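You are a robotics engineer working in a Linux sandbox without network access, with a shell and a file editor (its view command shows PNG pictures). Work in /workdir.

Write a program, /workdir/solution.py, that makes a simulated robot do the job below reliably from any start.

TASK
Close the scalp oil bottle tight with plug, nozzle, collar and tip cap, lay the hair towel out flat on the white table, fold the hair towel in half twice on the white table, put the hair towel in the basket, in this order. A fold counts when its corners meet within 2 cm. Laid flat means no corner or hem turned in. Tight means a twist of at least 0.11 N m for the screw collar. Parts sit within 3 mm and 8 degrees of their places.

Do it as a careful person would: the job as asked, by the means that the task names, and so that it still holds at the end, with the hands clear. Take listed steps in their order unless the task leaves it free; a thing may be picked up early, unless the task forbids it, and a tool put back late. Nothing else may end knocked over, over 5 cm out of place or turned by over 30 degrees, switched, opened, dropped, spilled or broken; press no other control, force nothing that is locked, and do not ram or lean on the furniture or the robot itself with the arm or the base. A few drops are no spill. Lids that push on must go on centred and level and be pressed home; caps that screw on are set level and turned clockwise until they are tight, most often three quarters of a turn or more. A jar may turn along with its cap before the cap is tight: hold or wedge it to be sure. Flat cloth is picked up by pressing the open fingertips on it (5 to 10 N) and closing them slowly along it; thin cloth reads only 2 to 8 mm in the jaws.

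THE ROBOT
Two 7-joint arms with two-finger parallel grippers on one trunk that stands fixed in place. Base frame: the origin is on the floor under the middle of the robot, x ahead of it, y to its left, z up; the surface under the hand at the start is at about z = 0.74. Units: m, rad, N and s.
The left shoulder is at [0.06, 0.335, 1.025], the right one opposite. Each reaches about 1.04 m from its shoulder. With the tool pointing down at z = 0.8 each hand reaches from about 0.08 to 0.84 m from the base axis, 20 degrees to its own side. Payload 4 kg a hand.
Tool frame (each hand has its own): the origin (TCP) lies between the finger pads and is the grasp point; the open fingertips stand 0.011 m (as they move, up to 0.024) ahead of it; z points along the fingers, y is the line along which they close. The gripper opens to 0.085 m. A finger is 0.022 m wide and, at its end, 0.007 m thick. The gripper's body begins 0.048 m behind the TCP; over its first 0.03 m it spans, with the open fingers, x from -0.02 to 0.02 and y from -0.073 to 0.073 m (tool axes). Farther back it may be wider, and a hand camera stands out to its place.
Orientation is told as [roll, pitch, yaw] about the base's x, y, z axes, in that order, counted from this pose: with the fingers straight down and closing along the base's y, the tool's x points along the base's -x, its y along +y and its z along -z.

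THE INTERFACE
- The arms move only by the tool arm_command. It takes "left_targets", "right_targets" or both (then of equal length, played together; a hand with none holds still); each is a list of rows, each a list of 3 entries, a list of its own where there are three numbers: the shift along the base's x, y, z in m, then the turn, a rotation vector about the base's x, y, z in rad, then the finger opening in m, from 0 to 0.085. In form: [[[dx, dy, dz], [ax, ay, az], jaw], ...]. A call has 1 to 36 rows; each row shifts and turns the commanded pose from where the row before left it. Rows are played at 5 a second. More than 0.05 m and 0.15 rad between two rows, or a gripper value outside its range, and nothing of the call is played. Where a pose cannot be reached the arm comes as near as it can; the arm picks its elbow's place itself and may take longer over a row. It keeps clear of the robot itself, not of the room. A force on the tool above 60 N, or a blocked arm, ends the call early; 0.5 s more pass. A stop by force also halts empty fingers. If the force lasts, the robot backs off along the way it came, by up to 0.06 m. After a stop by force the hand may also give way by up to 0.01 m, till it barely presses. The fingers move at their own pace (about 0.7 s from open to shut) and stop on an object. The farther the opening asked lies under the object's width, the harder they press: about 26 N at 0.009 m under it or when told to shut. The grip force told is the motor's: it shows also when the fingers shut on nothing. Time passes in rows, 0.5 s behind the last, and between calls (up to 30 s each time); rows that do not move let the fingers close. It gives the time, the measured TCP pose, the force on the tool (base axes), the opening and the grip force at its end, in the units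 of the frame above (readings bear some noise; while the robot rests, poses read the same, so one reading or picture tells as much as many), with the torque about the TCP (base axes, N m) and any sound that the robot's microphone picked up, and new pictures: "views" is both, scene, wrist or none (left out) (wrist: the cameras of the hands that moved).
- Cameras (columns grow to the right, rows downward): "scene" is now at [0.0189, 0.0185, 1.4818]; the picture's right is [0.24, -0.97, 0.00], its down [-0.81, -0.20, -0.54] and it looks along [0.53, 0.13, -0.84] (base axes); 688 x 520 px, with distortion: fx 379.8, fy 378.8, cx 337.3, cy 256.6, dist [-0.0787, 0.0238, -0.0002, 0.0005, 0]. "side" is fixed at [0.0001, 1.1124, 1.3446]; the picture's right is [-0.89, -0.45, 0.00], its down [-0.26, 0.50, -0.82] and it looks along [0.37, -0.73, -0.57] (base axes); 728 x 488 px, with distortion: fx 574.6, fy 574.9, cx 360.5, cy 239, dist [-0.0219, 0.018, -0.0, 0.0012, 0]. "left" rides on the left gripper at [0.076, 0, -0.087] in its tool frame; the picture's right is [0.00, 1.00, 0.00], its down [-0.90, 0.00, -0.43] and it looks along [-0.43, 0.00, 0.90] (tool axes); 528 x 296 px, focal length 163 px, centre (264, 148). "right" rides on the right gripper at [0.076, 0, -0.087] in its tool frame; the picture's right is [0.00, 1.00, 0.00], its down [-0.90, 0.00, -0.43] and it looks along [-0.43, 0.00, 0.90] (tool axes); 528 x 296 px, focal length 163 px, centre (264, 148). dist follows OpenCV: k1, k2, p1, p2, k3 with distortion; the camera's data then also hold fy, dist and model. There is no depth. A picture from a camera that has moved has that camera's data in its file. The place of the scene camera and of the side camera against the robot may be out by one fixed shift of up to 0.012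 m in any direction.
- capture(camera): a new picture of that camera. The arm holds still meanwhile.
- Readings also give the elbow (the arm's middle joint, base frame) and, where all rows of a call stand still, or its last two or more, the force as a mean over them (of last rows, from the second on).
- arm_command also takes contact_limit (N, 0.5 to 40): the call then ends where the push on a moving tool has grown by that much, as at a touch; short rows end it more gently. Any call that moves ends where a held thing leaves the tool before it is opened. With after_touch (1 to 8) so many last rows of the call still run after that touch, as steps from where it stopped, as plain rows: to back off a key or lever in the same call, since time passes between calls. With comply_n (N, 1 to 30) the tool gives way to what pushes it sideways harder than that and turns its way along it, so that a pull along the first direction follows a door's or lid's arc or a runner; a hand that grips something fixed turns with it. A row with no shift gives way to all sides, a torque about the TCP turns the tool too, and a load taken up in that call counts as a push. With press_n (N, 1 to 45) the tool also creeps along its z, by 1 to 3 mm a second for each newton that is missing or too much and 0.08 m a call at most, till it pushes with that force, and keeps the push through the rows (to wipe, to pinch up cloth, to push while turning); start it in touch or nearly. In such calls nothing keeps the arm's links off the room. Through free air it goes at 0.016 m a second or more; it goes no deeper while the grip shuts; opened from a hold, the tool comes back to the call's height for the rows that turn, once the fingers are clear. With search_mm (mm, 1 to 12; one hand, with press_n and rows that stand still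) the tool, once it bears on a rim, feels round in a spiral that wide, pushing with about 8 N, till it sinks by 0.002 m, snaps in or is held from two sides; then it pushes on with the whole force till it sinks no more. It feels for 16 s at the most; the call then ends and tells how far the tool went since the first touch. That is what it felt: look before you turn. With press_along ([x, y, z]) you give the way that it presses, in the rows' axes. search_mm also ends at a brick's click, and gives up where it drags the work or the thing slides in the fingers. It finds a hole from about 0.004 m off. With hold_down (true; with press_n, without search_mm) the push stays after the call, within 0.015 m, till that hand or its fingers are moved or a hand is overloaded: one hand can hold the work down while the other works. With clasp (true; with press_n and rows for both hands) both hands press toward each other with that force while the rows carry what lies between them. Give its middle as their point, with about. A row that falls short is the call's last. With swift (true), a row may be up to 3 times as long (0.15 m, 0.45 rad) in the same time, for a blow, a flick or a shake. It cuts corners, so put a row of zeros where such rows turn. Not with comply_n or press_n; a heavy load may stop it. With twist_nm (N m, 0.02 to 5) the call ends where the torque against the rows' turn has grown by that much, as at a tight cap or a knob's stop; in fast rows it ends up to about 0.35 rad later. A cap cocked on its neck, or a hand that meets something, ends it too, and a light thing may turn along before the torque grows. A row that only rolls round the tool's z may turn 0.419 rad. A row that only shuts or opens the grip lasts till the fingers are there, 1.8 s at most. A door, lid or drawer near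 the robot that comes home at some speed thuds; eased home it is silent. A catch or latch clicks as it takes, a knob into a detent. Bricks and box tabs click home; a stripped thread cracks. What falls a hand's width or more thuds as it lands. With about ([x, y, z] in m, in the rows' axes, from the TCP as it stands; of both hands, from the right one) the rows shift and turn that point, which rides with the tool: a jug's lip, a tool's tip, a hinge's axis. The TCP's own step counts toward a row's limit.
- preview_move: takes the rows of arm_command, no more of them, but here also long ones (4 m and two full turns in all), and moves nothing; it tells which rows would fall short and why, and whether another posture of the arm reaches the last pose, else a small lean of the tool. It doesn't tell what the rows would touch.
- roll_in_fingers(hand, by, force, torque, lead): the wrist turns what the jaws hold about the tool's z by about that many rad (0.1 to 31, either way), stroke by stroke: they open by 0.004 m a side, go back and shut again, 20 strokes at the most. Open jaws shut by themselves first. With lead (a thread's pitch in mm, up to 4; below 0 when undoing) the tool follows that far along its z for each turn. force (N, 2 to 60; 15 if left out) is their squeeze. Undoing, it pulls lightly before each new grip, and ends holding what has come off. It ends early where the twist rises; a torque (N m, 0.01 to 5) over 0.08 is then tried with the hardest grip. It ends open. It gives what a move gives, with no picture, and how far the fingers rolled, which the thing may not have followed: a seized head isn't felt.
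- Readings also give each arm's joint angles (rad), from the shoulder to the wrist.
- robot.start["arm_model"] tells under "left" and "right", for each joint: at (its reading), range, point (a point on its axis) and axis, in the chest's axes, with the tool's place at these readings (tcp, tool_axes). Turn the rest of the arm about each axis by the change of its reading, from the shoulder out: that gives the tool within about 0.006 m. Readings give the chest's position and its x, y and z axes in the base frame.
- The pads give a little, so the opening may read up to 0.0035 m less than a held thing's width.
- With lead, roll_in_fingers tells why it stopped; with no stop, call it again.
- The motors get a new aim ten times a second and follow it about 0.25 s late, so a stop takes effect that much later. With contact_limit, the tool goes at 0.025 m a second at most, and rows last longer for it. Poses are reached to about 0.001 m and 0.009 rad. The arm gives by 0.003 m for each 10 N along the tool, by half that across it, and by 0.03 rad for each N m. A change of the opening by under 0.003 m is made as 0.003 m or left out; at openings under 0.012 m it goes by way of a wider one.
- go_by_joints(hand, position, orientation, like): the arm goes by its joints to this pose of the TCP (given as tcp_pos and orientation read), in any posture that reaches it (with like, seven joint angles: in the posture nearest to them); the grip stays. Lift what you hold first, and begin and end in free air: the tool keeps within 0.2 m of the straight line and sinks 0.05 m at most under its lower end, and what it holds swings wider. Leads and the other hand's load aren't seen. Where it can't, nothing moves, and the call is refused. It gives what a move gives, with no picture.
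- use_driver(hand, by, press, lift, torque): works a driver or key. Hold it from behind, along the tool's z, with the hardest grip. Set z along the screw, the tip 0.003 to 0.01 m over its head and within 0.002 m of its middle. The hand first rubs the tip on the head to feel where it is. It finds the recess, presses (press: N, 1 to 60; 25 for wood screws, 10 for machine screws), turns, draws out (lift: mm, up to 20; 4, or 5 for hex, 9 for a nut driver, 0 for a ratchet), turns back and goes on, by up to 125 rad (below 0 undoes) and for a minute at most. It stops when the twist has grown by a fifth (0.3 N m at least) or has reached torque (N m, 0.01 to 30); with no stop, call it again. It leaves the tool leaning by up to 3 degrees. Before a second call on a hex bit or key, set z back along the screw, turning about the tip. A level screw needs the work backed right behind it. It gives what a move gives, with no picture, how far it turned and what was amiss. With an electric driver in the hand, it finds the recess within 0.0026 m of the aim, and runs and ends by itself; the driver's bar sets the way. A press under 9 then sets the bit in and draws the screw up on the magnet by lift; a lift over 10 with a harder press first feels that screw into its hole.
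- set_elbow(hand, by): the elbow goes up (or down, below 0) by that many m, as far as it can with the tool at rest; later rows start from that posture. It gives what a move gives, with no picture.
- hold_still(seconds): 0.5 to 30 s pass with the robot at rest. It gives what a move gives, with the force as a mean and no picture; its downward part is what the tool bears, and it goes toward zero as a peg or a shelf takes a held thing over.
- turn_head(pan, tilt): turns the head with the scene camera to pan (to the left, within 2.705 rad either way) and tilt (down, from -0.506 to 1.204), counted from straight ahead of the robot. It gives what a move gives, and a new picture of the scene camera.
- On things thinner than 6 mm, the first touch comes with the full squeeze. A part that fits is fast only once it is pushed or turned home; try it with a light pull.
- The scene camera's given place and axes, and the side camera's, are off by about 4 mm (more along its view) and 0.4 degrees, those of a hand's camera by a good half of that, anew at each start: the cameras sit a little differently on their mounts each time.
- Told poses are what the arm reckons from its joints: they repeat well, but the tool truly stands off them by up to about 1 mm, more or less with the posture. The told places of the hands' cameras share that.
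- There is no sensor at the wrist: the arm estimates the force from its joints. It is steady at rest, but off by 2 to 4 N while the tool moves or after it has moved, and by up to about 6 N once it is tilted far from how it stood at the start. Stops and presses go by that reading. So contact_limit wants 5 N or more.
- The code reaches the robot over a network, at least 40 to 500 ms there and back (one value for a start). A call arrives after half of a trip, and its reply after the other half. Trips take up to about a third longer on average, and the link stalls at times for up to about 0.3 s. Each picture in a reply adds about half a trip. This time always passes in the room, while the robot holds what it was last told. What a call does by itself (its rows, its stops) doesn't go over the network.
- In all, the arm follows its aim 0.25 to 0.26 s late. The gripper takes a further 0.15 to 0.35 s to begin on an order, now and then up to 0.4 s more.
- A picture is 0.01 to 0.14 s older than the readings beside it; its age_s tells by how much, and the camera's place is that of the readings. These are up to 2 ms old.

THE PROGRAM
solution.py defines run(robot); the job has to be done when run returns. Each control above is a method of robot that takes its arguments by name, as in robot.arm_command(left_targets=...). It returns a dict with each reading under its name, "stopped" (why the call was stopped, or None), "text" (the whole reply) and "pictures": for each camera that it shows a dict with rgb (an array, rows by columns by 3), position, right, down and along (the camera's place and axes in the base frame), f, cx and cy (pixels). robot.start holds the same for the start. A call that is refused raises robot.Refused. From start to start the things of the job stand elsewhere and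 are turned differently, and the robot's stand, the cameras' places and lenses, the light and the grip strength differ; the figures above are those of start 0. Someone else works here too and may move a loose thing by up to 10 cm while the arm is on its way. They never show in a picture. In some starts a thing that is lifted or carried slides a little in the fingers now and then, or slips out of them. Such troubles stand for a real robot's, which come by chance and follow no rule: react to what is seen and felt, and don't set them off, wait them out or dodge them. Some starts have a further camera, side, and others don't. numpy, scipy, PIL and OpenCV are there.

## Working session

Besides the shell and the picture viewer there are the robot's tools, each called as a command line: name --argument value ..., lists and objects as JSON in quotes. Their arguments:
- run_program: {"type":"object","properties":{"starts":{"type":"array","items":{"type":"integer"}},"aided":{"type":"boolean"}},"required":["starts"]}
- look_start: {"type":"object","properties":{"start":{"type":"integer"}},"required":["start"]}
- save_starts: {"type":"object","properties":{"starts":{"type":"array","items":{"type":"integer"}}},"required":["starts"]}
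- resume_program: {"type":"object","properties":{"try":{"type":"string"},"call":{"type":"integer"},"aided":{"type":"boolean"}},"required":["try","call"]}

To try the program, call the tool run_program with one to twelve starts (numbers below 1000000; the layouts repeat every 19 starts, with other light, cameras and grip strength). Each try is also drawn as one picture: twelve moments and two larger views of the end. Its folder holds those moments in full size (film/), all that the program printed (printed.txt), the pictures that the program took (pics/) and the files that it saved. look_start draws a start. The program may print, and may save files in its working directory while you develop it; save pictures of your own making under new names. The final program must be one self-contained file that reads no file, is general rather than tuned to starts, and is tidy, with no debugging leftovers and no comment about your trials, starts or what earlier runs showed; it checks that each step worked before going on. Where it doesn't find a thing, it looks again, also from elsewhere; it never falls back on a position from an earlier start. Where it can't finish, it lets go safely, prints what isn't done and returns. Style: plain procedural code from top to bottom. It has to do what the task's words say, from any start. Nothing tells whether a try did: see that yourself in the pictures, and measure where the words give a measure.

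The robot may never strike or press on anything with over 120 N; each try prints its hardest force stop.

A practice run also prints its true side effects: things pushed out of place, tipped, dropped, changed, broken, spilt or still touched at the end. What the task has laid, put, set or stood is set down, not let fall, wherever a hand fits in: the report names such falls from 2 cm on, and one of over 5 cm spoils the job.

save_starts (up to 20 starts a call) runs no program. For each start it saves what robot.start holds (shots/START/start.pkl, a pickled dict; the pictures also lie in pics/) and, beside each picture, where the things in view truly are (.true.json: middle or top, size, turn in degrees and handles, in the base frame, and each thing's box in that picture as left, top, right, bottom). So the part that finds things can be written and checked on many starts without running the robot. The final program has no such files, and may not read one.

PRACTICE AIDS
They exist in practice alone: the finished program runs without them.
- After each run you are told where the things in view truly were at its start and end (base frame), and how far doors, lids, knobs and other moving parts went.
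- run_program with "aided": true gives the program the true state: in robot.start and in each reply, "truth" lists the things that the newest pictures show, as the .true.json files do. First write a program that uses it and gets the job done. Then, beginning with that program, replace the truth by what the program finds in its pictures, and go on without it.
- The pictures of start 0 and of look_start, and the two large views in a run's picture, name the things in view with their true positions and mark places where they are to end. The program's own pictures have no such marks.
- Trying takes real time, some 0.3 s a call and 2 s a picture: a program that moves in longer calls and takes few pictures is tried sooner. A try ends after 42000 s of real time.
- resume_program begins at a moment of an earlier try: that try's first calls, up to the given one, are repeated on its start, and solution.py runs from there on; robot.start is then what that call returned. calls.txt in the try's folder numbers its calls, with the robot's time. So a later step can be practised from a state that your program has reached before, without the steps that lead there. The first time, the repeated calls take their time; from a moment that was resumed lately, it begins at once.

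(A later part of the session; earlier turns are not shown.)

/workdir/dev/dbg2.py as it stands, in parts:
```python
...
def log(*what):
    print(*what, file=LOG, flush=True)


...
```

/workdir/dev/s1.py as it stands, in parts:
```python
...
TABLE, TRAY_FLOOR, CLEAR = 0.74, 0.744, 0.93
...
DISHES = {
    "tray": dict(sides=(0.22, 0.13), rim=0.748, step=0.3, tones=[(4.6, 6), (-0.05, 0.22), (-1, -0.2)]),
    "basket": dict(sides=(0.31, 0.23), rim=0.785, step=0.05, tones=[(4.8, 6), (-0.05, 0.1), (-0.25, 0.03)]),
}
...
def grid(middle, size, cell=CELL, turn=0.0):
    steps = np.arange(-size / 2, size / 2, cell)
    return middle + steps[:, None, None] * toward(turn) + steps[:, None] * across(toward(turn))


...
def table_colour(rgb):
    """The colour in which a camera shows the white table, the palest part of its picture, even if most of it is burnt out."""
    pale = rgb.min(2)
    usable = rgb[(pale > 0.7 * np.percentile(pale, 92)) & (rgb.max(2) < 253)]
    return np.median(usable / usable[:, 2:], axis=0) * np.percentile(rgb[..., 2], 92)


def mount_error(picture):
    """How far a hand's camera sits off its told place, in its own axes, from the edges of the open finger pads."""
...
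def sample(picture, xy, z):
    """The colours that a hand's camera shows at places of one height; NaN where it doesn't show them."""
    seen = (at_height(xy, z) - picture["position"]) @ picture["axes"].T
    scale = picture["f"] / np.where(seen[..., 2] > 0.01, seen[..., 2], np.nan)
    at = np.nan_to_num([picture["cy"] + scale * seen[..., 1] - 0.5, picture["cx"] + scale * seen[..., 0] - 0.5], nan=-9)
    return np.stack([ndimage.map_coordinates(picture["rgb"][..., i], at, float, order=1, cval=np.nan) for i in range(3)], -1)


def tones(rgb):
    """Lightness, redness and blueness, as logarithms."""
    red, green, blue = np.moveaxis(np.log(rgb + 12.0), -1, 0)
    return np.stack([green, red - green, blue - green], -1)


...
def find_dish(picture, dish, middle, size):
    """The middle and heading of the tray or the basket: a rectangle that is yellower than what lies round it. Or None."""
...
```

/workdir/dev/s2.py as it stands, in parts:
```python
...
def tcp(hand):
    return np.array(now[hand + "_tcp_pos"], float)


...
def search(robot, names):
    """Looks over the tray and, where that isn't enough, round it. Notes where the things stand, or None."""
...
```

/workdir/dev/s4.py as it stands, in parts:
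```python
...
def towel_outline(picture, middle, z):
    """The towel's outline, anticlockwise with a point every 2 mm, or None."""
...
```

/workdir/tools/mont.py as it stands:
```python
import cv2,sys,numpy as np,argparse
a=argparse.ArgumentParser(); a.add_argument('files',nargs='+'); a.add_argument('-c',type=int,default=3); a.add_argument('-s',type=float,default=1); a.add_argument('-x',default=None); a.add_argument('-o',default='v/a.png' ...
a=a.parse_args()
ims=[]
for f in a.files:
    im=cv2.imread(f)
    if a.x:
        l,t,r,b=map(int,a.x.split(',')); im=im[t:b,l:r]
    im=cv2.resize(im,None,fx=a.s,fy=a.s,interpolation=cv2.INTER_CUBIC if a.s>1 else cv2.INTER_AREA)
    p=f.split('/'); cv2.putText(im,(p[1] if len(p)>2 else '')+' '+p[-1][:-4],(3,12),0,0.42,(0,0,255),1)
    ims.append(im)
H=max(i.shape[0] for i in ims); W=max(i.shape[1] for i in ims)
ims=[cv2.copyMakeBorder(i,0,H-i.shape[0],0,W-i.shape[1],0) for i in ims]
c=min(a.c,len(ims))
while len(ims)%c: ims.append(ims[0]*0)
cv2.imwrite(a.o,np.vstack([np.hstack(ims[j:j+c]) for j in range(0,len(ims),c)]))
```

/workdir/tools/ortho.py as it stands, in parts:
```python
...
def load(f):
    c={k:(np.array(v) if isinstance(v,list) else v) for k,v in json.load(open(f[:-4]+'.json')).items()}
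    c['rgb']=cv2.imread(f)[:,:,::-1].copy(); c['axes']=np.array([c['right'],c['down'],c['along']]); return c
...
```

View /workdir/v/a.png

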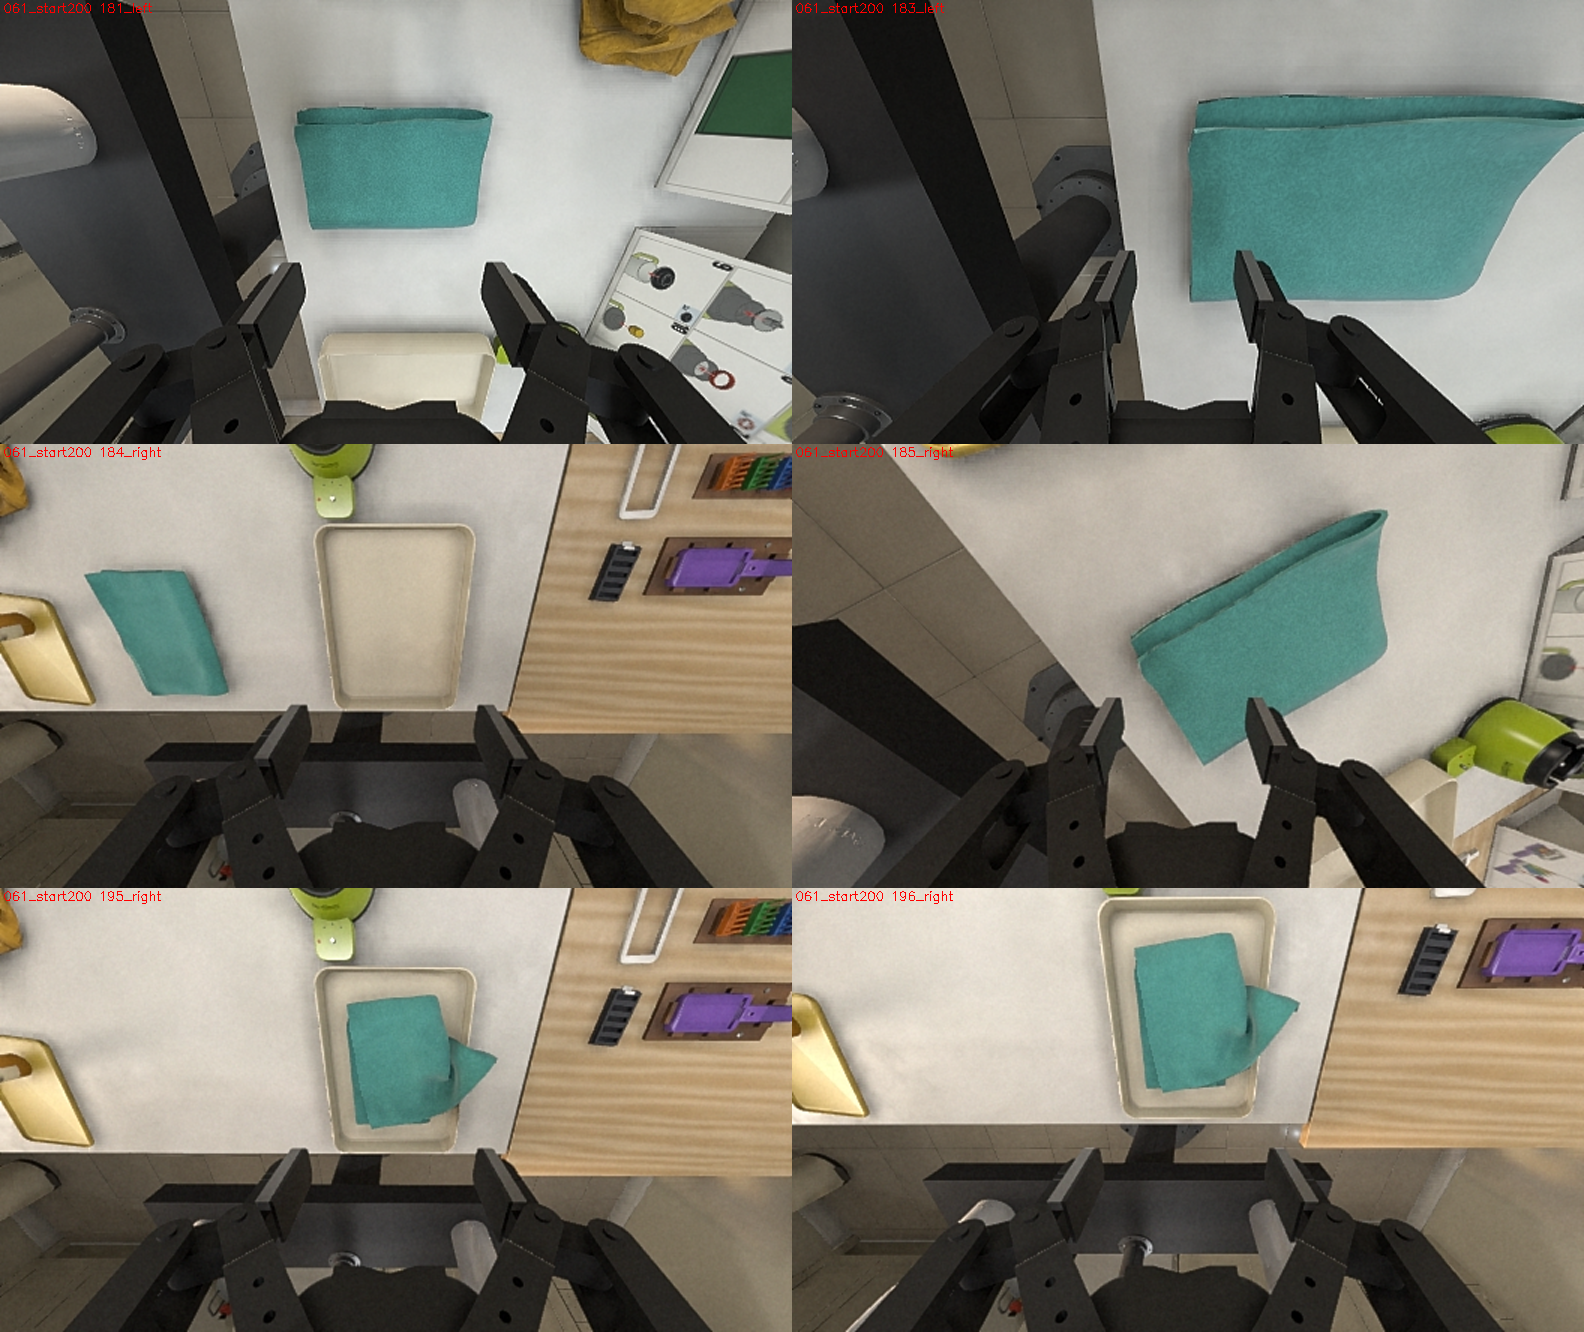

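```bash
cd /workdir; ls runs | cut -c1-3 | uniq | tr '\n' ' '; cat tools/t41.py; tail -32 runs/059_start125/log.txt | cut -c1-250
```

```text
002 003 004 005 006 007 008 009 010 011 012 013 014 015 016 017 018 019 020 021 022 023 024 025 026 027 028 029 030 031 032 033 034 035 036 040 041 042 043 044 045 046 047 048 049 050 051 052 053 054 055 056 057 058 059 060 061 062 063 064 # survey pictures: edge profile
import sys,glob,json,pickle,numpy as np,os
sys.path.insert(0,'/workdir/tools'); from ortho import load
exec(open('/workdir/dev/s1.py').read()); log=lambda *a:None
exec(open('/workdir/dev/s4.py').read())
def survey_pic(d):
    p0=load(d+'/pics/000_left.png'); white=table_colour(p0['rgb']); mount=mount_error(p0)
    for f in sorted(glob.glob(d+'/pics/*_left.png'))[1:4]:
        p=load(f)
        if p['position'][2]>1.2: break
    p['rgb']=200*np.minimum(p['rgb']/white,255/white.max()); p['axes']=np.array([p['right'],p['down'],p['along']]); p['position']=p['position']+mount@p['axes']
    return p
if __name__=='__main__':
    ims=[]
    for d in sys.argv[1:]:
        p=survey_pic(d); heap=towel_outline(p,np.array([.5,.18]),TABLE+.02); b=heap.mean(0)
        xy=grid(b-[.15,0],.5); rgb=sample(p,xy,TABLE); light=np.nan_to_num(rgb[...,1]/200,nan=2)
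        step=np.median((light[6:]-light[:-6])*(np.abs(light[6:]-1)<.4),axis=1)
        x=xy[3:-3,0,0]; print(d,front_edge(p,b),[(round(a,3),round(s,2)) for a,s in zip(x,step) if s>.5*step.max()])
        ims.append(np.nan_to_num(rgb).clip(0,255).astype(np.uint8)[::-1,::-1,::-1])
    cv2.imwrite('v/a.png',cv2.resize(np.hstack(ims),None,fx=2,fy=2))
   carried 233.6 [[294, 31, 879], [286, 183, 737], [290, 172, 730], [298, 28, 872]] 0.3 top 0.879
   gaps [ 5.5  4.  -0.5  0.5] [511.6 182.2]
   gaps [1.5 6.5 1.5 1. ] [282.1 183.4]
AIM [0.3919 0.1518] -0.042
carry 237.2 [([0.477, 0.15, 0.785, -3.173, -0.005, -0.002], 0.0084, [1.4, -1.0, 1.7]), ([0.306, 0.152, 0.784, -0.042, 0.008, -0.002], 0.0068, [1.3, -2.5, 0.5])]
   LANDED F2 tcp [306.0, 152.0, 784.0] w 0.0068 237.2 [[286, 154, 798], [285, 192, 737], [290, 181, 729], [289, 151, 791]] 0.25 top 0.798
   LEFT F2 tcp [306.0, 170.0, 880.0] w 0.0488 241.3 [[280, 190, 754], [283, 189, 736], [289, 177, 728], [287, 182, 760]] 0.27 top 0.786
   look 7 247.1 [[280, 190, 754], [283, 189, 736], [289, 177, 728], [287, 182, 760]] 0.27 top 0.786
   quad [[281, 37], [510, 43], [504, 192], [279, 189]] tips [([0.285, 0.039], 1.71), ([0.509, 0.051], 1.74), ([0.503, 0.186], 1.74), ([0.283, 0.187], 1.67)] hems []
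FOLD2 247.1
shape? 2 [0.229 0.149 0.224 0.152] 0.0066
   gaps [ 0.5  0.5 -1.   0. ] [280.  189.7]
   STAGGER [5.0, 8.0] 249.6 [[280, 190, 754], [283, 189, 736], [289, 177, 728], [287, 182, 760]] 0.27 top 0.786
MEET True
   look 8 253.3 [[280, 190, 754], [283, 189, 736], [289, 177, 728], [287, 182, 760]] 0.27 top 0.786
   quad [[287, 29], [515, 38], [513, 109], [285, 109]] tips [([0.293, 0.038], 1.88), ([0.512, 0.048], 1.86), ([0.513, 0.107], 1.67), ([0.288, 0.107], 1.68)] hems []
shape? 2 [0.228 0.07  0.228 0.079] 0.0109
   in basket? (np.float64(0.2830000000000007), np.False_)
   dish (0.31, 0.23) (array([ 0.49774919, -0.28939206]), np.float64(-0.03490658503988659)) 0.59
   gaps [-1.   1.5 -0.5  0. ] [281.  190.7]
pinched t 264.4 r 2595 r [0.3252, 0.1503, 0.772, -2.0005, -0.0902, -0.2259] F [0.0, -1.6, 15.6] w 0.012 32.3
   PINCHED S43 tcp [325.0, 150.0, 772.0] w 0.012 264.4 [[329, 169, 769], [334, 167, 748], [321, 172, 747], [319, 162, 799]] 0.24 top 0.799
SHORT 265.4 right [0.318, 0.152, 0.795, -2.0, 0.0, -0.0] [-0.001, -0.001, -0.01, 0.005, -0.011, 0.005] [1.286, 0.862, 0.365, 1.468, -0.354, 0.89, 0.339]
carry 265.4 [([0.316, 0.151, 0.785, -1.995, -0.011, 0.005], 0.0108, [1.1, -0.2, -1.5])]
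carry 271.6 [([0.631, -0.355, 1.047, -2.037, 0.006, 0.007], 0.0104, [1.2, 0.2, -2.3])]
carry 279.2 [([0.436, -0.258, 0.792, -2.037, -0.004, 0.0], 0.0104, [1.2, -0.5, -0.3])]
   LANDED S43 tcp [436.0, -258.0, 792.0] w 0.0104 279.2 [[441, -239, 791], [441, -240, 768], [432, -394, 795], [437, -249, 820]] 0.25 top 0.82
   LEFT S43 tcp [422.0, -252.0, 889.0] w 0.0467 283.0 [[385, -215, 754], [387, -213, 747], [432, -394, 795], [386, -231, 759]] 0.28 top 0.795
   look 9 285.7 [[385, -215, 754], [387, -213, 747], [432, -394, 795], [386, -231, 759]] 0.28 top 0.795
   quad [[425, -400], [602, -348], [608, -207], [375, -216]] tips [([0.424, -0.402], 1.31), ([0.612, -0.337], 1.93), ([0.601, -0.211], 1.71), ([0.397, -0.217], 1.78)] hems []
shape? 2 [0.185 0.141 0.233 0.191] 0.0198
   in basket? (np.float64(0.0012748124946247025), np.False_)
```

```bash
cd /workdir; cat > tools/t43.py <<'EOF'
# stow pinch summary
import re,sys,glob,numpy as np
for r in sys.argv[1:]:
  for d in sorted(glob.glob('/workdir/runs/%s_start*'%r)):
    try: L=open(d+'/log.txt').read().split('\n')
    except OSError: continue
    for i,l in enumerate(L):
        if 'PINCHED S' not in l: continue
        cs=lambda s: np.array(eval(re.search(r'\[\[.*?\]\]',s)[0]))
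        before=next(cs(x) for x in L[i::-1] if re.match(r'\s+look \d+ \S+ \[\[',x))
        order=np.argsort(before[:,2]); b=before[order]
        p=cs(l)[order]; tcp=eval(re.search(r'tcp (\[.*?\])',l)[1]); w=float(re.search(r' w (\S+)',l)[1])
        ws=[re.search(r'\], (0\.\d+), \[',x)[1] for x in L[i:i+6] if x.startswith('carry')]
        after=next((cs(x)[order] for x in L[i:] if 'LEFT S' in x),None)
        sp=lambda c: np.linalg.norm(c[:,None,:2]-c[:,:2],axis=2).max()
        print(d[-12:].replace('_start',' '),'before x',(b[1:,0]-b[0,0]).tolist(),'y',(b[1:,1]-b[0,1]).tolist(),'z',(b[:,2]-740).tolist(),'| tcpz',tcp[2]-740,'w %.1f'%(w*1e3),[round(float(v)*1e3,1) for v in ws],'pz',(p[:,2]-740).tolist(),'| %.0f -> %s'%(sp(b),after is not None and round(sp(after))))
EOF
python3 tools/t43.py 055 056 057 058 059 060
```

```text
057 100 before x [-1, 0, 7] y [7, 13, -3] z [3, 9, 17, 21] | tcpz 32.0 w 14.8 [13.2, 13.2, 10.4] pz [2, 4, 8, 59] | 17 -> 19
057 100 before x [0, 6, -5] y [11, 17, 2] z [7, 12, 13, 24] | tcpz 38.0 w 10.8 [] pz [10, 25, 29, 48] | 19 -> 18
057 100 before x [1, 2, -2] y [13, 18, 2] z [7, 12, 17, 26] | tcpz 36.0 w 14.0 [12.8, 12.4, 12.4] pz [12, 19, 31, 59] | 18 -> 22
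057 100 before x [6, 13, 12] y [13, 18, 2] z [7, 13, 15, 24] | tcpz 36.0 w 10.8 [] pz [10, 24, 51, 51] | 22 -> 21
057 101 before x [-1, 7, 4] y [12, 7, 2] z [3, 8, 17, 30] | tcpz 31.0 w 10.8 [] pz [6, 20, 49, 56] | 12 -> 15
057 102 before x [-3, -3, 2] y [9, 8, -8] z [3, 9, 15, 23] | tcpz 31.0 w 13.2 [12.3, 12.3, 12.3] pz [3, 13, 29, 48] | 18 -> 19
057 102 before x [-9, -6, -5] y [12, 13, -6] z [7, 14, 19, 28] | tcpz 36.0 w 15.1 [13.2, 12.9, 12.9] pz [10, 28, 40, 65] | 19 -> 20
057 102 before x [-3, 2, 0] y [14, 14, -6] z [7, 14, 18, 28] | tcpz 36.0 w 12.3 [] pz [11, 19, 45, 54] | 20 -> 22
057 102 before x [-2, 1, 4] y [15, 13, -6] z [7, 10, 18, 28] | tcpz 36.0 w 12.9 [] pz [11, 12, 34, 60] | 22 -> 26
057 103 before x [-1, 0, -1] y [8, 18, 10] z [3, 7, 12, 28] | tcpz 30.0 w 15.6 [14.0, 14.0, 14.0] pz [3, 13, 19, 65] | 18 -> 22
057 103 before x [5, 10, 9] y [10, 20, 13] z [7, 9, 12, 26] | tcpz 35.0 w 12.5 [] pz [12, 19, 23, 50] | 22 -> 20
057 103 before x [4, 8, 8] y [11, 18, 11] z [7, 9, 14, 29] | tcpz 34.0 w 14.4 [13.7, 13.3, 13.3] pz [11, 16, 23, 64] | 20 -> 29
057 103 before x [5, 13, 12] y [19, 26, 22] z [7, 7, 9, 27] | tcpz 35.0 w 11.7 [] pz [11, 12, 17, 51] | 29 -> 30
057 104 before x [-7, -2, -4] y [5, 7, -14] z [3, 9, 20, 27] | tcpz 31.0 w 15.2 [13.2, 12.8, 12.8] pz [3, 6, 53, 63] | 21 -> 21
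057 104 before x [2, 10, 4] y [6, 9, -11] z [7, 12, 20, 29] | tcpz 35.0 w 12.8 [] pz [11, 17, 49, 54] | 21 -> 20
057 104 before x [-1, 3, 1] y [6, 9, -11] z [7, 13, 19, 27] | tcpz 35.0 w 14.0 [12.8, 12.8, 12.8] pz [12, 10, 66, 63] | 20 -> 23
057 104 before x [7, 15, 12] y [13, 17, -6] z [7, 11, 17, 27] | tcpz 35.0 w 12.4 [] pz [10, 11, 48, 46] | 23 -> 23
057 105 before x [2, 0, 6] y [14, 10, 6] z [3, 9, 15, 21] | tcpz 31.0 w 12.8 [] pz [6, 13, 21, 52] | 14 -> 12
057 106 before x [-2, 0, 13] y [16, 9, 4] z [3, 7, 17, 25] | tcpz 32.0 w 12.4 [] pz [7, 13, 46, 46] | 19 -> 16
057 107 before x [-2, 3, 6] y [14, 17, 10] z [3, 9, 16, 28] | tcpz 32.0 w 16.0 [14.1, 13.6, 13.6] pz [7, 13, 27, 68] | 17 -> 21
057 107 before x [5, 13, 11] y [12, 16, 10] z [7, 13, 18, 30] | tcpz 36.0 w 11.5 [] pz [9, 29, 44, 55] | 21 -> 19
057 107 before x [2, 8, 10] y [7, 17, 10] z [7, 16, 20, 29] | tcpz 36.0 w 14.1 [12.8, 12.8, 12.8] pz [13, 11, 64, 67] | 19 -> 24
057 107 before x [-1, 10, 11] y [14, 22, 12] z [7, 13, 16, 28] | tcpz 36.0 w 9.1 [] pz [7, 7, 28, 52] | 24 -> 24
057 108 before x [2, 6, 4] y [15, 11, 8] z [3, 11, 18, 23] | tcpz 32.0 w 15.9 [12.7, 12.7, 12.7] pz [7, 6, 60, 64] | 15 -> 20
057 108 before x [2, 8, 9] y [16, 18, 11] z [7, 11, 20, 26] | tcpz 35.0 w 12.4 [] pz [9, 13, 52, 56] | 20 -> 17
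057 108 before x [2, 4, 7] y [16, 17, 9] z [7, 10, 22, 26] | tcpz 35.0 w 13.5 [12.4, 11.9, 11.9] pz [9, 11, 27, 61] | 17 -> 21
057 108 before x [-2, 5, 5] y [-18, 2, -5] z [7, 7, 17, 24] | tcpz 36.0 w 10.5 [] pz [8, 7, 18, 36] | 21 -> 38
057 109 before x [-1, -1, -2] y [12, 8, -2] z [3, 10, 16, 26] | tcpz 33.0 w 9.9 [] pz [3, 5, 48, 46] | 14 -> 14
057 110 before x [2, 7, 9] y [12, 13, -2] z [3, 8, 14, 23] | tcpz 32.0 w 10.3 [] pz [8, 19, 49, 49] | 16 -> 20
/057 99 before x [-2, 3, 2] y [11, 5, -3] z [3, 9, 17, 27] | tcpz 32.0 w 11.2 [] pz [2, 20, 45, 52] | 15 -> 16
058 111 before x [-3, -4, -7] y [10, 5, -8] z [3, 9, 16, 20] | tcpz 31.0 w 15.2 [12.8, 12.8, 12.4] pz [4, 5, 14, 27] | 18 -> 22
058 111 before x [10, 11, 2] y [11, 9, -9] z [7, 10, 17, 23] | tcpz 36.0 w 11.6 [10.8, 10.8, 10.8] pz [11, 48, 51, 58] | 22 -> 25
058 111 before x [9, 10, 3] y [14, 9, -10] z [7, 10, 18, 24] | tcpz 36.0 w 11.6 [10.8, 10.8, 10.8] pz [11, 49, 56, 62] | 25 -> 24
058 112 before x [-1, 1, 8] y [-18, -5, -4] z [3, 3, 17, 31] | tcpz 33.0 w 13.1 [12.0, 12.0, 12.0] pz [7, 6, 16, 63] | 18 -> 21
058 112 before x [-7, 1, -3] y [-20, -1, -1] z [7, 7, 15, 30] | tcpz 35.0 w 13.6 [12.8, 12.8, 12.5] pz [11, 11, 39, 72] | 21 -> 29
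058 112 before x [-8, 2, 3] y [-28, -6, -6] z [7, 7, 13, 30] | tcpz 35.0 w 13.1 [11.5, 11.5, 11.5] pz [11, 11, 19, 63] | 29 -> 32
058 113 before x [-3, -4, 3] y [14, 13, -4] z [3, 8, 14, 21] | tcpz 31.0 w 16.1 [14.1, 14.1, 14.1] pz [6, 9, 19, 56] | 19 -> 16
058 113 before x [4, 4, 2] y [12, 12, -4] z [7, 10, 16, 24] | tcpz 35.0 w 14.7 [13.2, 13.2, 13.2] pz [11, 15, 20, 55] | 16 -> 16
058 113 before x [8, 10, 7] y [13, 13, -2] z [7, 10, 16, 25] | tcpz 35.0 w 14.3 [13.2, 13.2, 13.2] pz [11, 14, 46, 61] | 16 -> 19
058 114 before x [-1, -2, 9] y [11, 11, -6] z [3, 10, 16, 21] | tcpz 31.0 w 13.7 [12.5, 12.5, 12.5] pz [6, 7, 22, 50] | 20 -> 20
058 114 before x [-2, -1, 1] y [14, 15, -5] z [7, 8, 15, 26] | tcpz 35.0 w 14.8 [13.3, 13.3, 13.3] pz [11, 17, 31, 63] | 20 -> 21
058 114 before x [1, 5, 3] y [16, 14, -5] z [7, 9, 16, 25] | tcpz 35.0 w 12.5 [11.7, 11.7, 11.7] pz [13, 12, 28, 56] | 21 -> 22
058 115 before x [-4, -7, -1] y [16, 8, 0] z [3, 9, 16, 21] | tcpz 32.0 w 10.8 [9.6, 9.6, 9.6] pz [5, 15, 26, 52] | 16 -> 20
058 115 before x [-4, -6, -4] y [15, 6, -5] z [7, 11, 18, 25] | tcpz 35.0 w 14.9 [12.8, 12.4, 12.4] pz [10, 15, 19, 64] | 20 -> 26
058 115 before x [0, 0, -3] y [-20, -9, -26] z [7, 7, 18, 25] | tcpz 35.0 w 12.8 [11.6, 11.6] pz [12, 12, 26, 53] | 26 -> False
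058 116 before x [-2, -2, 1] y [11, 7, 0] z [3, 9, 16, 27] | tcpz 32.0 w 11.2 [10.4, 10.4, 10.0] pz [7, 8, 49, 62] | 11 -> 16
058 116 before x [2, -1, -2] y [13, 9, -2] z [7, 10, 17, 31] | tcpz 35.0 w 35.2 [36.0, 36.0, 36.0] pz [6, 9, 35, 41] | 16 -> 23
058 116 before x [-1, 0, 6] y [17, 23, 14] z [7, 20, 43, 54] | tcpz 32.0 w 28.8 [24.0, 12.0, 11.6] pz [7, 32, 58, 64] | 23 -> 91
058 117 before x [-3, -2, 2] y [14, 10, -1] z [3, 10, 16, 22] | tcpz 31.0 w 12.5 [11.5, 11.5, 11.5] pz [7, 8, 23, 53] | 16 -> 18
058 117 before x [4, 6, 5] y [14, 11, -4] z [7, 10, 17, 27] | tcpz 35.0 w 13.2 [12.5, 12.5, 12.5] pz [11, 14, 59, 60] | 18 -> 19
058 117 before x [-5, 2, 2] y [-16, -2, -19] z [7, 7, 17, 27] | tcpz 35.0 w 12.7 [12.0, 12.0, 12.0] pz [12, 13, 37, 53] | 19 -> 20
058 118 before x [-1, -4, -1] y [12, 15, 13] z [3, 9, 15, 23] | tcpz 32.0 w 14.0 [12.9, 11.9, 11.9] pz [8, 14, 27, 39] | 16 -> 14
058 118 before x [-2, -6, -8] y [12, 13, 10] z [7, 11, 16, 22] | tcpz 36.0 w 14.3 [12.9, 12.3, 12.3] pz [11, 15, 23, 29] | 14 -> 17
058 119 before x [-1, -1, 7] y [10, 9, 3] z [3, 9, 15, 21] | tcpz 32.0 w 12.3 [11.5, 11.2, 11.2] pz [5, 9, 29, 61] | 11 -> 17
058 119 before x [-9, 0, -1] y [-13, 2, -9] z [7, 7, 13, 23] | tcpz 35.0 w 12.0 [10.9, 10.9, 10.9] pz [15, 13, 35, 56] | 17 -> 21
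058 119 before x [-7, 4, 4] y [-17, 1, -12] z [7, 7, 13, 24] | tcpz 36.0 w 12.3 [11.5, 11.5, 11.5] pz [17, 11, 46, 60] | 21 -> 26
058 120 before x [-6, -1, 3] y [8, 10, -8] z [3, 9, 15, 21] | tcpz 30.0 w 13.7 [12.9, 12.9, 12.9] pz [7, 5, 61, 60] | 18 -> 20
058 120 before x [-2, 5, 3] y [8, 14, -6] z [7, 13, 18, 26] | tcpz 35.0 w 12.6 [11.5, 11.5, 11.5] pz [13, 12, 57, 55] | 20 -> 22
058 120 before x [1, 11, 11] y [9, 14, -8] z [7, 11, 17, 26] | tcpz 35.0 w 13.7 [12.6, 12.6, 12.6] pz [12, 15, 56, 57] | 22 -> 22
058 121 before x [-2, -1, 9] y [13, 10, -2] z [3, 9, 15, 21] | tcpz 32.0 w 12.5 [11.6, 11.6, 11.6] pz [10, 16, 21, 55] | 19 -> 15
058 121 before x [-4, -4, -4] y [11, 12, -3] z [7, 11, 17, 25] | tcpz 36.0 w 12.8 [11.6, 11.6, 11.6] pz [12, 20, 24, 57] | 15 -> 15
058 121 before x [1, 1, 1] y [12, 12, -3] z [7, 12, 18, 25] | tcpz 35.0 w 15.9 [13.9, 13.9, 13.9] pz [12, 17, 26, 64] | 15 -> False
058 122 before x [-4, -4, 9] y [14, 6, 1] z [3, 7, 17, 22] | tcpz 31.0 w 14.7 [13.2, 12.9, 12.9] pz [6, 10, 19, 55] | 18 -> 16
058 122 before x [2, 3, 4] y [15, 9, -1] z [7, 11, 20, 26] | tcpz 35.0 w 12.9 [12.0, 11.7, 11.7] pz [11, 11, 55, 55] | 16 -> 17
058 122 before x [3, 6, 7] y [14, 10, -3] z [7, 9, 20, 26] | tcpz 35.0 w 13.2 [12.3, 12.3, 12.3] pz [11, 17, 58, 60] | 17 -> 20
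059 123 before x [-1, -2, 10] y [14, 26, 25] z [3, 8, 12, 17] | tcpz 31.0 w 14.7 [12.3, 11.9, 11.9] pz [7, 13, 20, 59] | 27 -> 22
059 124 before x [-2, -3, 3] y [12, 10, 6] z [3, 7, 14, 20] | tcpz 30.0 w 14.5 [12.8, 12.8, 12.8] pz [5, 11, 17, 60] | 12 -> 14
059 125 before x [-6, -9, -2] y [12, 13, 5] z [-12, -4, 14, 20] | tcpz 32.0 w 12.0 [10.8, 10.4, 10.4] pz [7, 8, 29, 59] | 16 -> 187
059 126 before x [-3, -5, 1] y [9, 8, -9] z [3, 8, 16, 21] | tcpz 32.0 w 13.3 [11.5, 11.5, 11.5] pz [8, 12, 18, 52] | 18 -> 21
059 127 before x [-2, 0, 10] y [13, 19, 11] z [3, 8, 13, 20] | tcpz 31.0 w 13.3 [12.2, 11.8, 11.8] pz [6, 7, 22, 56] | 19 -> 16
059 128 before x [-3, -1, 3] y [11, 18, 10] z [3, 9, 15, 21] | tcpz 32.0 w 12.3 [11.2, 11.2, 11.2] pz [4, 6, 6, 58] | 18 -> 24
059 130 before x [-2, -2, 5] y [13, 15, 7] z [3, 12, 18, 26] | tcpz 31.0 w 13.1 [12.0, 12.0, 12.0] pz [6, 9, 28, 61] | 15 -> 15
059 131 before x [-1, -2, 2] y [11, 18, 10] z [3, 9, 14, 25] | tcpz 30.0 w 15.2 [11.9, 11.9, 11.6] pz [4, 5, 5, 57] | 18 -> 21
059 132 before x [-2, -2, 3] y [16, 15, 7] z [3, 11, 16, 21] | tcpz 31.0 w 12.5 [11.6, 11.6, 11.6] pz [6, 9, 21, 61] | 16 -> 14
059 133 before x [-4, -2, -5] y [8, 24, 6] z [3, 8, 12, 20] | tcpz 32.0 w 14.4 [12.1, 11.5, 11.5] pz [5, 11, 27, 29] | 24 -> 41
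059 134 before x [-5, -3, -2] y [11, 10, -6] z [3, 8, 14, 21] | tcpz 32.0 w 13.2 [12.0, 12.0, 12.0] pz [8, 9, 18, 56] | 17 -> 19
```

```bash
cd /workdir; cat > tools/t43.py <<'EOF'
# stow pinch summary (first pinch on the table)
import re,sys,glob,numpy as np
for r in sys.argv[1:]:
  for d in sorted(glob.glob('/workdir/runs/%s_start*'%r)):
    try: L=open(d+'/log.txt').read().split('\n')
    except OSError: continue
    for i,l in enumerate(L):
        if 'PINCHED S' not in l: continue
        cs=lambda s: np.array(eval(re.search(r'\[\[.*?\]\]',s)[0]))
        before=next(cs(x) for x in L[i::-1] if re.match(r'\s+look \d+ \S+ \[\[',x))
        order=np.argsort(before[:,2]); b=before[order]
        if b[0,2]>745: continue
        p=cs(l)[order]; tcp=np.array(eval(re.search(r'tcp (\[.*?\])',l)[1])); w=float(re.search(r' w (\S+)',l)[1])
        ws=[re.search(r'\], (0\.\d+), \[',x)[1] for x in L[i:i+6] if x.startswith('carry')]
        after=next((cs(x)[order] for x in L[i:] if 'LEFT S' in x),None)
        land=next((x for x in L[i:] if 'LANDED S' in x),None)
        sp=lambda c: np.linalg.norm(c[:,None,:2]-c[:,:2],axis=2).max()
        u=np.array([np.cos(-.43),np.sin(-.43)]); v=np.array([-u[1],u[0]])
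        f=lambda a: np.round(a).astype(int).tolist()
        print(d.split('/')[-1].replace('_start',' '),re.search(r'PINCHED (\S+)',l)[1],'z',tcp[2]-740,'w %.1f'%(w*1e3),ws and round(float(ws[-1])*1e3,1),'side',f((b[:,:2]-tcp[:2])@v),'moved',f((p-b)[:,:2]@u),'pz',f(p[:,2]-740),'landz',land and f(cs(land)[order][:,2]-eval(re.search(r'tcp (\[.*?\])',land)[1])[2]),'| %.0f -> %s'%(sp(b),after is not None and round(sp(after))))
EOF
python3 tools/t43.py 058 059; grep -c ACTION runs/053_start*/log.txt; for s in 75 76 77 78 79 80 81 82 83 84 85 86; do grep -E "^(ACTION|FLAT|FOLD|CAP|MISSED|RECOVER)" runs/053_start$s/log.txt | awk '{printf "%s ", ($1=="ACTION"? substr($2,1,1):$1)}'; echo; done
```

```text
058 111 S37 z 31.0 w 15.2 12.4 side [14, 22, 17, 4] moved [46, 49, 46, 47] pz [4, 5, 14, 27] landz [-28, -27, -18, -3] | 18 -> 22
058 112 S48 z 33.0 w 13.1 12.0 side [8, -9, 4, 7] moved [59, 50, 54, 47] pz [7, 6, 16, 63] landz [-26, -23, -17, 28] | 18 -> 21
058 113 S37 z 31.0 w 16.1 14.1 side [10, 21, 20, 7] moved [50, 52, 50, 39] pz [6, 9, 19, 56] landz [-26, -21, -11, 26] | 19 -> 16
058 114 S48 z 31.0 w 13.7 12.5 side [2, 11, 11, 0] moved [47, 53, 49, 37] pz [6, 7, 22, 50] landz [-24, -23, -7, 18] | 20 -> 20
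058 115 S48 z 32.0 w 10.8 9.6 side [0, 13, 5, 0] moved [42, 52, 49, 40] pz [5, 15, 26, 52] landz [-28, -16, -6, 19] | 16 -> 20
058 116 S48 z 32.0 w 11.2 10.0 side [2, 11, 7, 2] moved [50, 56, 45, 46] pz [7, 8, 49, 62] landz [-25, -23, 19, 29] | 11 -> 16
058 117 S48 z 31.0 w 12.5 11.5 side [-1, 11, 8, -1] moved [47, 56, 49, 39] pz [7, 8, 23, 53] landz [-24, -23, -7, 23] | 16 -> 18
058 118 S48 z 32.0 w 14.0 11.9 side [1, 12, 13, 13] moved [42, 46, 48, 41] pz [8, 14, 27, 39] landz [-25, -17, -4, 6] | 16 -> 14
058 119 S37 z 32.0 w 12.3 11.2 side [5, 13, 12, 10] moved [60, 65, 56, 47] pz [5, 9, 29, 61] landz [-28, -27, -5, 25] | 11 -> 17
058 120 S37 z 30.0 w 13.7 12.9 side [12, 16, 20, 6] moved [57, 62, 45, 41] pz [7, 5, 61, 60] landz [-23, -23, 32, 30] | 18 -> 20
058 121 S37 z 32.0 w 12.5 11.6 side [6, 17, 15, 8] moved [53, 57, 52, 38] pz [10, 16, 21, 55] landz [-26, -18, -11, 23] | 19 -> 15
058 122 S37 z 31.0 w 14.7 12.9 side [8, 19, 11, 12] moved [50, 54, 51, 38] pz [6, 10, 19, 55] landz [-26, -23, -13, 23] | 18 -> 16
059 123 S43 z 31.0 w 14.7 11.9 side [-3, 9, 20, 24] moved [45, 50, 53, 35] pz [7, 13, 20, 59] landz [-24, -17, -10, 28] | 27 -> 22
059 124 S43 z 30.0 w 14.5 12.8 side [5, 15, 13, 12] moved [53, 58, 56, 39] pz [5, 11, 17, 60] landz [-26, -19, -13, 30] | 12 -> 14
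059 125 S43 z 32.0 w 12.0 10.4 side [10, 18, 18, 13] moved [31, 56, 53, 37] pz [7, 8, 29, 59] landz [3, -24, -1, 28] | 16 -> 187
059 126 S43 z 32.0 w 13.3 11.5 side [12, 19, 18, 5] moved [48, 53, 52, 40] pz [8, 12, 18, 52] landz [-26, -18, -12, 19] | 18 -> 21
059 127 S43 z 31.0 w 13.3 11.8 side [-1, 10, 16, 13] moved [51, 57, 53, 39] pz [6, 7, 22, 56] landz [-24, -23, -7, 26] | 19 -> 16
059 128 S43 z 32.0 w 12.3 11.2 side [-5, 4, 11, 5] moved [55, 63, 66, 44] pz [4, 6, 6, 58] landz [-28, -27, -28, 28] | 18 -> 24
059 130 S43 z 31.0 w 13.1 12.0 side [6, 17, 19, 15] moved [50, 57, 53, 40] pz [6, 9, 28, 61] landz [-24, -21, -2, 32] | 15 -> 15
059 131 S43 z 30.0 w 15.2 11.6 side [-2, 7, 13, 8] moved [49, 55, 60, 38] pz [4, 5, 5, 57] landz [-27, -26, -28, 29] | 18 -> 21
059 132 S43 z 31.0 w 12.5 11.6 side [2, 15, 14, 9] moved [48, 57, 52, 42] pz [6, 9, 21, 61] landz [-25, -22, -8, 30] | 16 -> 14
059 133 S43 z 32.0 w 14.4 11.5 side [-3, 3, 18, 1] moved [42, 48, 48, 45] pz [5, 11, 27, 29] landz [-31, -19, -3, -1] | 24 -> 41
059 134 S43 z 32.0 w 13.2 12.0 side [9, 17, 17, 3] moved [48, 57, 51, 36] pz [8, 9, 18, 56] landz [-24, -22, -13, 26] | 17 -> 19
runs/053_start75/log.txt:18
runs/053_start76/log.txt:13
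runs/053_start77/log.txt:12
runs/053_start78/log.txt:18
runs/053_start79/log.txt:18
runs/053_start80/log.txt:8
runs/053_start81/log.txt:15
runs/053_start82/log.txt:12
runs/053_start83/log.txt:12
runs/053_start84/log.txt:16
runs/053_start85/log.txt:16
runs/053_start86/log.txt:14
t d h h FLAT FOLD1 t d h t t d h t t d h h FLAT FOLD1 FOLD2 t t CAP 
t d h h FLAT FOLD1 FOLD2 t t t t t d h h h FLAT FOLD1 FOLD2 
t d h h FLAT FOLD1 FOLD2 t t t t t d h h FLAT FOLD1 FOLD2 
t d t d h h FLAT FOLD1 t t t t t t d h h h h h CAP 
t d h h FLAT FOLD1 FOLD2 t t t t d t t t d t d t d h CAP 
t d h h FLAT FOLD1 FOLD2 t d h h FLAT FOLD1 FOLD2 
t d h h h FLAT FOLD1 FOLD2 t t t t t t t d h h FLAT CAP 
t d h h FLAT FOLD1 FOLD2 t t t t t d h h FLAT FOLD1 FOLD2 
t d h h FLAT FOLD1 FOLD2 t t t t d h h h FLAT FOLD1 FOLD2 
t d t d h h FLAT FOLD1 FOLD2 t t t d h h FLAT FOLD1 t t t t CAP 
t d h h FLAT FOLD1 FOLD2 t t t t t d h t t d h h FLAT FOLD1 FOLD2 CAP 
t d h h FLAT FOLD1 FOLD2 t t t t t d h h h h FLAT FOLD1 FOLD2 
```

```bash
cd /workdir; cat tools/ortho.py | head -30; cat > tools/t44.py <<'EOF'
# basket finder with the towel inside
import sys,glob,json,pickle,numpy as np,os
sys.path.insert(0,'/workdir/tools'); from ortho import load
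exec(open('/workdir/dev/s1.py').read()); out=[]; log=lambda *a:out.append(a)
exec(open('/workdir/dev/s4.py').read())
def pic(d,f):
    hand=f[-9:-4].strip('_')
    p0=load(d+'/pics/000_%s.png'%hand); white=table_colour(p0['rgb']); mount=mount_error(p0)
    p=load(f)
    p['rgb']=200*np.minimum(p['rgb']/white,255/white.max()); p['axes']=np.array([p['right'],p['down'],p['along']]); p['position']=p['position']+mount@p['axes']
    return p
if __name__=='__main__':
  for d in sorted(glob.glob('runs/%s_start*'%sys.argv[1])):
    res=[]
    for f in sorted(glob.glob(d+'/pics/*_right.png'))[1:]:
        j=json.load(open(f[:-3]+'json'))
        if 1.15<j['position'][2]<1.175 and len(res)<3:
            p=pic(d,f); m=np.array(j['position'][:2])-[.116,0]
            r=[]
            for t in (DISHES['basket']['tones'],[(4.3,6),(-1.5,.1),(-.25,.08)]):
                b=find_dish(p,dict(DISHES['basket'],tones=t),m,.6); r.append((b and (b[0]*1000).round().astype(int).tolist(),b and round(float(b[1]),2),float(out[-1][-1])))
            res.append(r); 
            o=towel_outline(p,m,TABLE+.02)
            print(d[-3:],f[-13:-10],r,np.round(tones(sample(p,o.mean(0)[None],TABLE+.02))[0],2))
EOF
python3 tools/t44.py 061
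```

```text
import cv2,json,sys,numpy as np
def load(f):
    c={k:(np.array(v) if isinstance(v,list) else v) for k,v in json.load(open(f[:-4]+'.json')).items()}
    c['rgb']=cv2.imread(f)[:,:,::-1].copy(); c['axes']=np.array([c['right'],c['down'],c['along']]); return c
def project(c,P):
    d=P-c['position']; z=d@c['along']; x=d@c['right']/z; y=d@c['down']/z
    if 'dist' in c:
        k1,k2,p1,p2,k3=c['dist']; r=x*x+y*y; s=1+k1*r+k2*r*r+k3*r**3
        x,y=x*s+2*p1*x*y+p2*(r+2*x*x),y*s+p1*(r+2*y*y)+2*p2*x*y
    return np.stack([np.where(z>0,c['cx']+c['f']*x,-9),c['cy']+c.get('fy',c['f'])*y],-1)
def ortho(c,x0=0.25,x1=1.05,y0=-0.4,y1=0.7,res=0.0015,z=0.742):
    X,Y=np.meshgrid(np.arange(x1,x0,-res),np.arange(y1,y0,-res),indexing='ij')
    uv=project(c,np.stack([X,Y,X*0+z],-1)).astype(np.float32)
    im=cv2.remap(c['rgb'][:,:,::-1].copy(),uv[...,0],uv[...,1],cv2.INTER_LINEAR)
    for x in np.arange(np.ceil(x0*10)/10,x1,.1):
        v=int((x1-x)/res); cv2.putText(im,'%.1f'%x,(0,v+4),0,.4,(0,0,255))
        for y in np.arange(np.ceil(y0*10)/10,y1,.1): cv2.circle(im,(int((y1-y)/res),v),1,(0,0,255),-1)
    for y in np.arange(np.ceil(y0*10)/10,y1,.1): cv2.putText(im,'%.1f'%y,(int((y1-y)/res)-10,10),0,.4,(0,0,255))
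    return im
if __name__=='__main__':
    cv2.imwrite('v/a.png',np.hstack([ortho(load(f)) for f in sys.argv[1:]]))
200 184 [([504, -138], 0.0, 0.73), ([504, -138], 0.0, 0.74)] [ 5.02 -0.47 -0.  ]
200 195 [(None, None, 0.42), ([493, -140], 0.0, 0.63)] [ 5.02 -0.53 -0.01]
200 196 [(None, None, 0.42), ([497, -138], 0.0, 0.66)] [ 5.08 -0.55 -0.01]
202 186 [([486, -232], 0.0, 0.76), ([486, -232], 0.0, 0.76)] [ 5.11 -0.35 -0.  ]
202 197 [(None, None, 0.42), ([486, -233], 0.0, 0.75)] [ 5.04 -0.5  -0.  ]
203 194 [([479, -129], -0.03, 0.69), ([479, -129], -0.03, 0.69)] [ 5.17 -0.42 -0.01]
203 205 [(None, None, 0.42), ([483, -135], 0.0, 0.8)] [ 5.08 -0.52 -0.02]
204 188 [([603, -138], -0.03, 0.85), ([603, -138], -0.03, 0.85)] [ 5.19 -0.45 -0.01]
204 199 [(None, None, 0.42), ([601, -140], 0.0, 0.82)] [ 5.09 -0.54 -0.02]
205 196 [([502, -88], 0.0, 0.77), ([502, -88], 0.0, 0.77)] [ 5.03 -0.42 -0.  ]
205 207 [(None, None, 0.42), ([502, -88], -0.03, 0.74)] [ 5.05 -0.52 -0.01]
206 188 [([498, -190], 0.03, 0.75), ([498, -190], 0.0, 0.77)] [ 4.97 -0.42 -0.  ]
206 200 [(None, None, 0.42), ([506, -188], 0.0, 0.74)] [ 4.97 -0.5  -0.01]
207 189 [([598, -137], 0.03, 0.78), ([598, -137], 0.03, 0.78)] [ 5.23 -0.43 -0.  ]
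207 200 [(None, None, 0.42), ([595, -136], 0.03, 0.72)] [ 5.05 -0.53 -0.01]
208 221 [([503, -240], -0.03, 0.78), ([503, -240], -0.03, 0.78)] [ 5.2  -0.41  0.01]
208 232 [(None, None, 0.42), ([503, -240], -0.03, 0.7)] [ 5.03 -0.54 -0.02]
209 200 [([505, -189], -0.03, 0.78), ([505, -189], -0.03, 0.79)] [ 5.02 -0.45 -0.  ]
209 211 [(None, None, 0.42), ([506, -190], -0.03, 0.69)] [ 5.06 -0.52 -0.01]
210 187 [([504, -287], 0.0, 0.73), ([504, -287], 0.0, 0.73)] [ 5.03 -0.4  -0.01]
210 198 [(None, None, 0.42), ([505, -289], 0.03, 0.7)] [ 5.04 -0.52 -0.02]
211 196 [([454, -142], -0.03, 0.76), ([454, -138], -0.03, 0.78)] [ 5.21 -0.37 -0.02]
211 207 [(None, None, 0.42), ([401, -138], -0.07, 0.62)] [ 4.82 -0.51 -0.01]
```

```bash
cd /workdir; python3 tools/mont.py runs/061_start211/pics/196_right.png runs/061_start211/pics/207_right.png -c 2 -s 1.4
```

```text
(no output)
```

View /workdir/v/a.png

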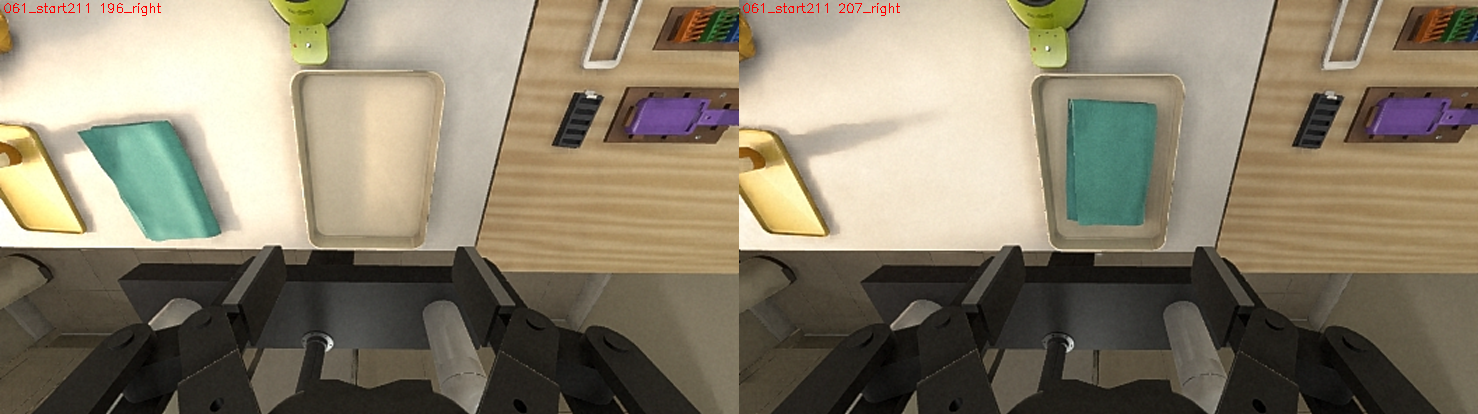

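```bash
cd /workdir; cat > /tmp/t.py <<'EOF'
import sys; sys.argv=['x']
exec(open('tools/t44.py').read().split("if __name__")[0])
d='runs/061_start211'; p=pic(d,d+'/pics/207_right.png')
xy=grid(np.array([.445,-.138]),.5,.002); t=tones(sample(p,xy,.785))
im=np.hstack([np.nan_to_num((t[...,2]+.25)*800).clip(0,255),np.nan_to_num((t[...,0]-4)*170).clip(0,255)]).astype(np.uint8)[::-1]
cv2.imwrite('v/a.png',cv2.resize(im,None,fx=2.5,fy=2.5))
print(np.round(t[35:215:4,125],2).tolist())
EOF
python3 /tmp/t.py
```

```text
[[4.38, 0.05, -0.12], [4.38, 0.05, -0.1], [4.38, 0.03, -0.12], [4.83, 0.03, -0.07], [4.75, 0.03, -0.12], [4.73, 0.01, -0.11], [4.68, 0.01, -0.12], [4.75, 0.02, -0.1], [4.85, 0.02, -0.07], [4.85, 0.01, -0.08], [4.87, -0.01, -0.07], [4.75, -0.34, -0.03], [4.76, -0.49, -0.0], [4.72, -0.5, -0.01], [4.7, -0.51, -0.01], [4.75, -0.52, -0.02], [4.75, -0.52, -0.02], [4.75, -0.51, -0.01], [4.76, -0.49, -0.01], [4.77, -0.51, -0.02], [4.78, -0.53, -0.01], [4.82, -0.52, -0.02], [4.81, -0.51, -0.01], [4.8, -0.53, -0.02], [4.81, -0.52, -0.01], [4.82, -0.52, -0.01], [4.81, -0.52, -0.0], [4.81, -0.51, -0.02], [4.79, -0.51, 0.0], [4.8, -0.53, -0.0], [4.79, -0.53, -0.01], [4.83, -0.53, -0.01], [4.83, -0.52, 0.0], [4.86, -0.5, -0.01], [4.85, -0.52, -0.01], [4.81, -0.54, -0.01], [4.81, -0.5, 0.01], [4.7, -0.46, -0.02], [4.88, 0.01, -0.05], [4.95, 0.02, -0.06], [4.92, 0.02, -0.07], [4.81, 0.03, -0.09], [4.87, -0.02, -0.02], [4.92, -0.03, 0.01], [5.0, -0.03, 0.01]]
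```

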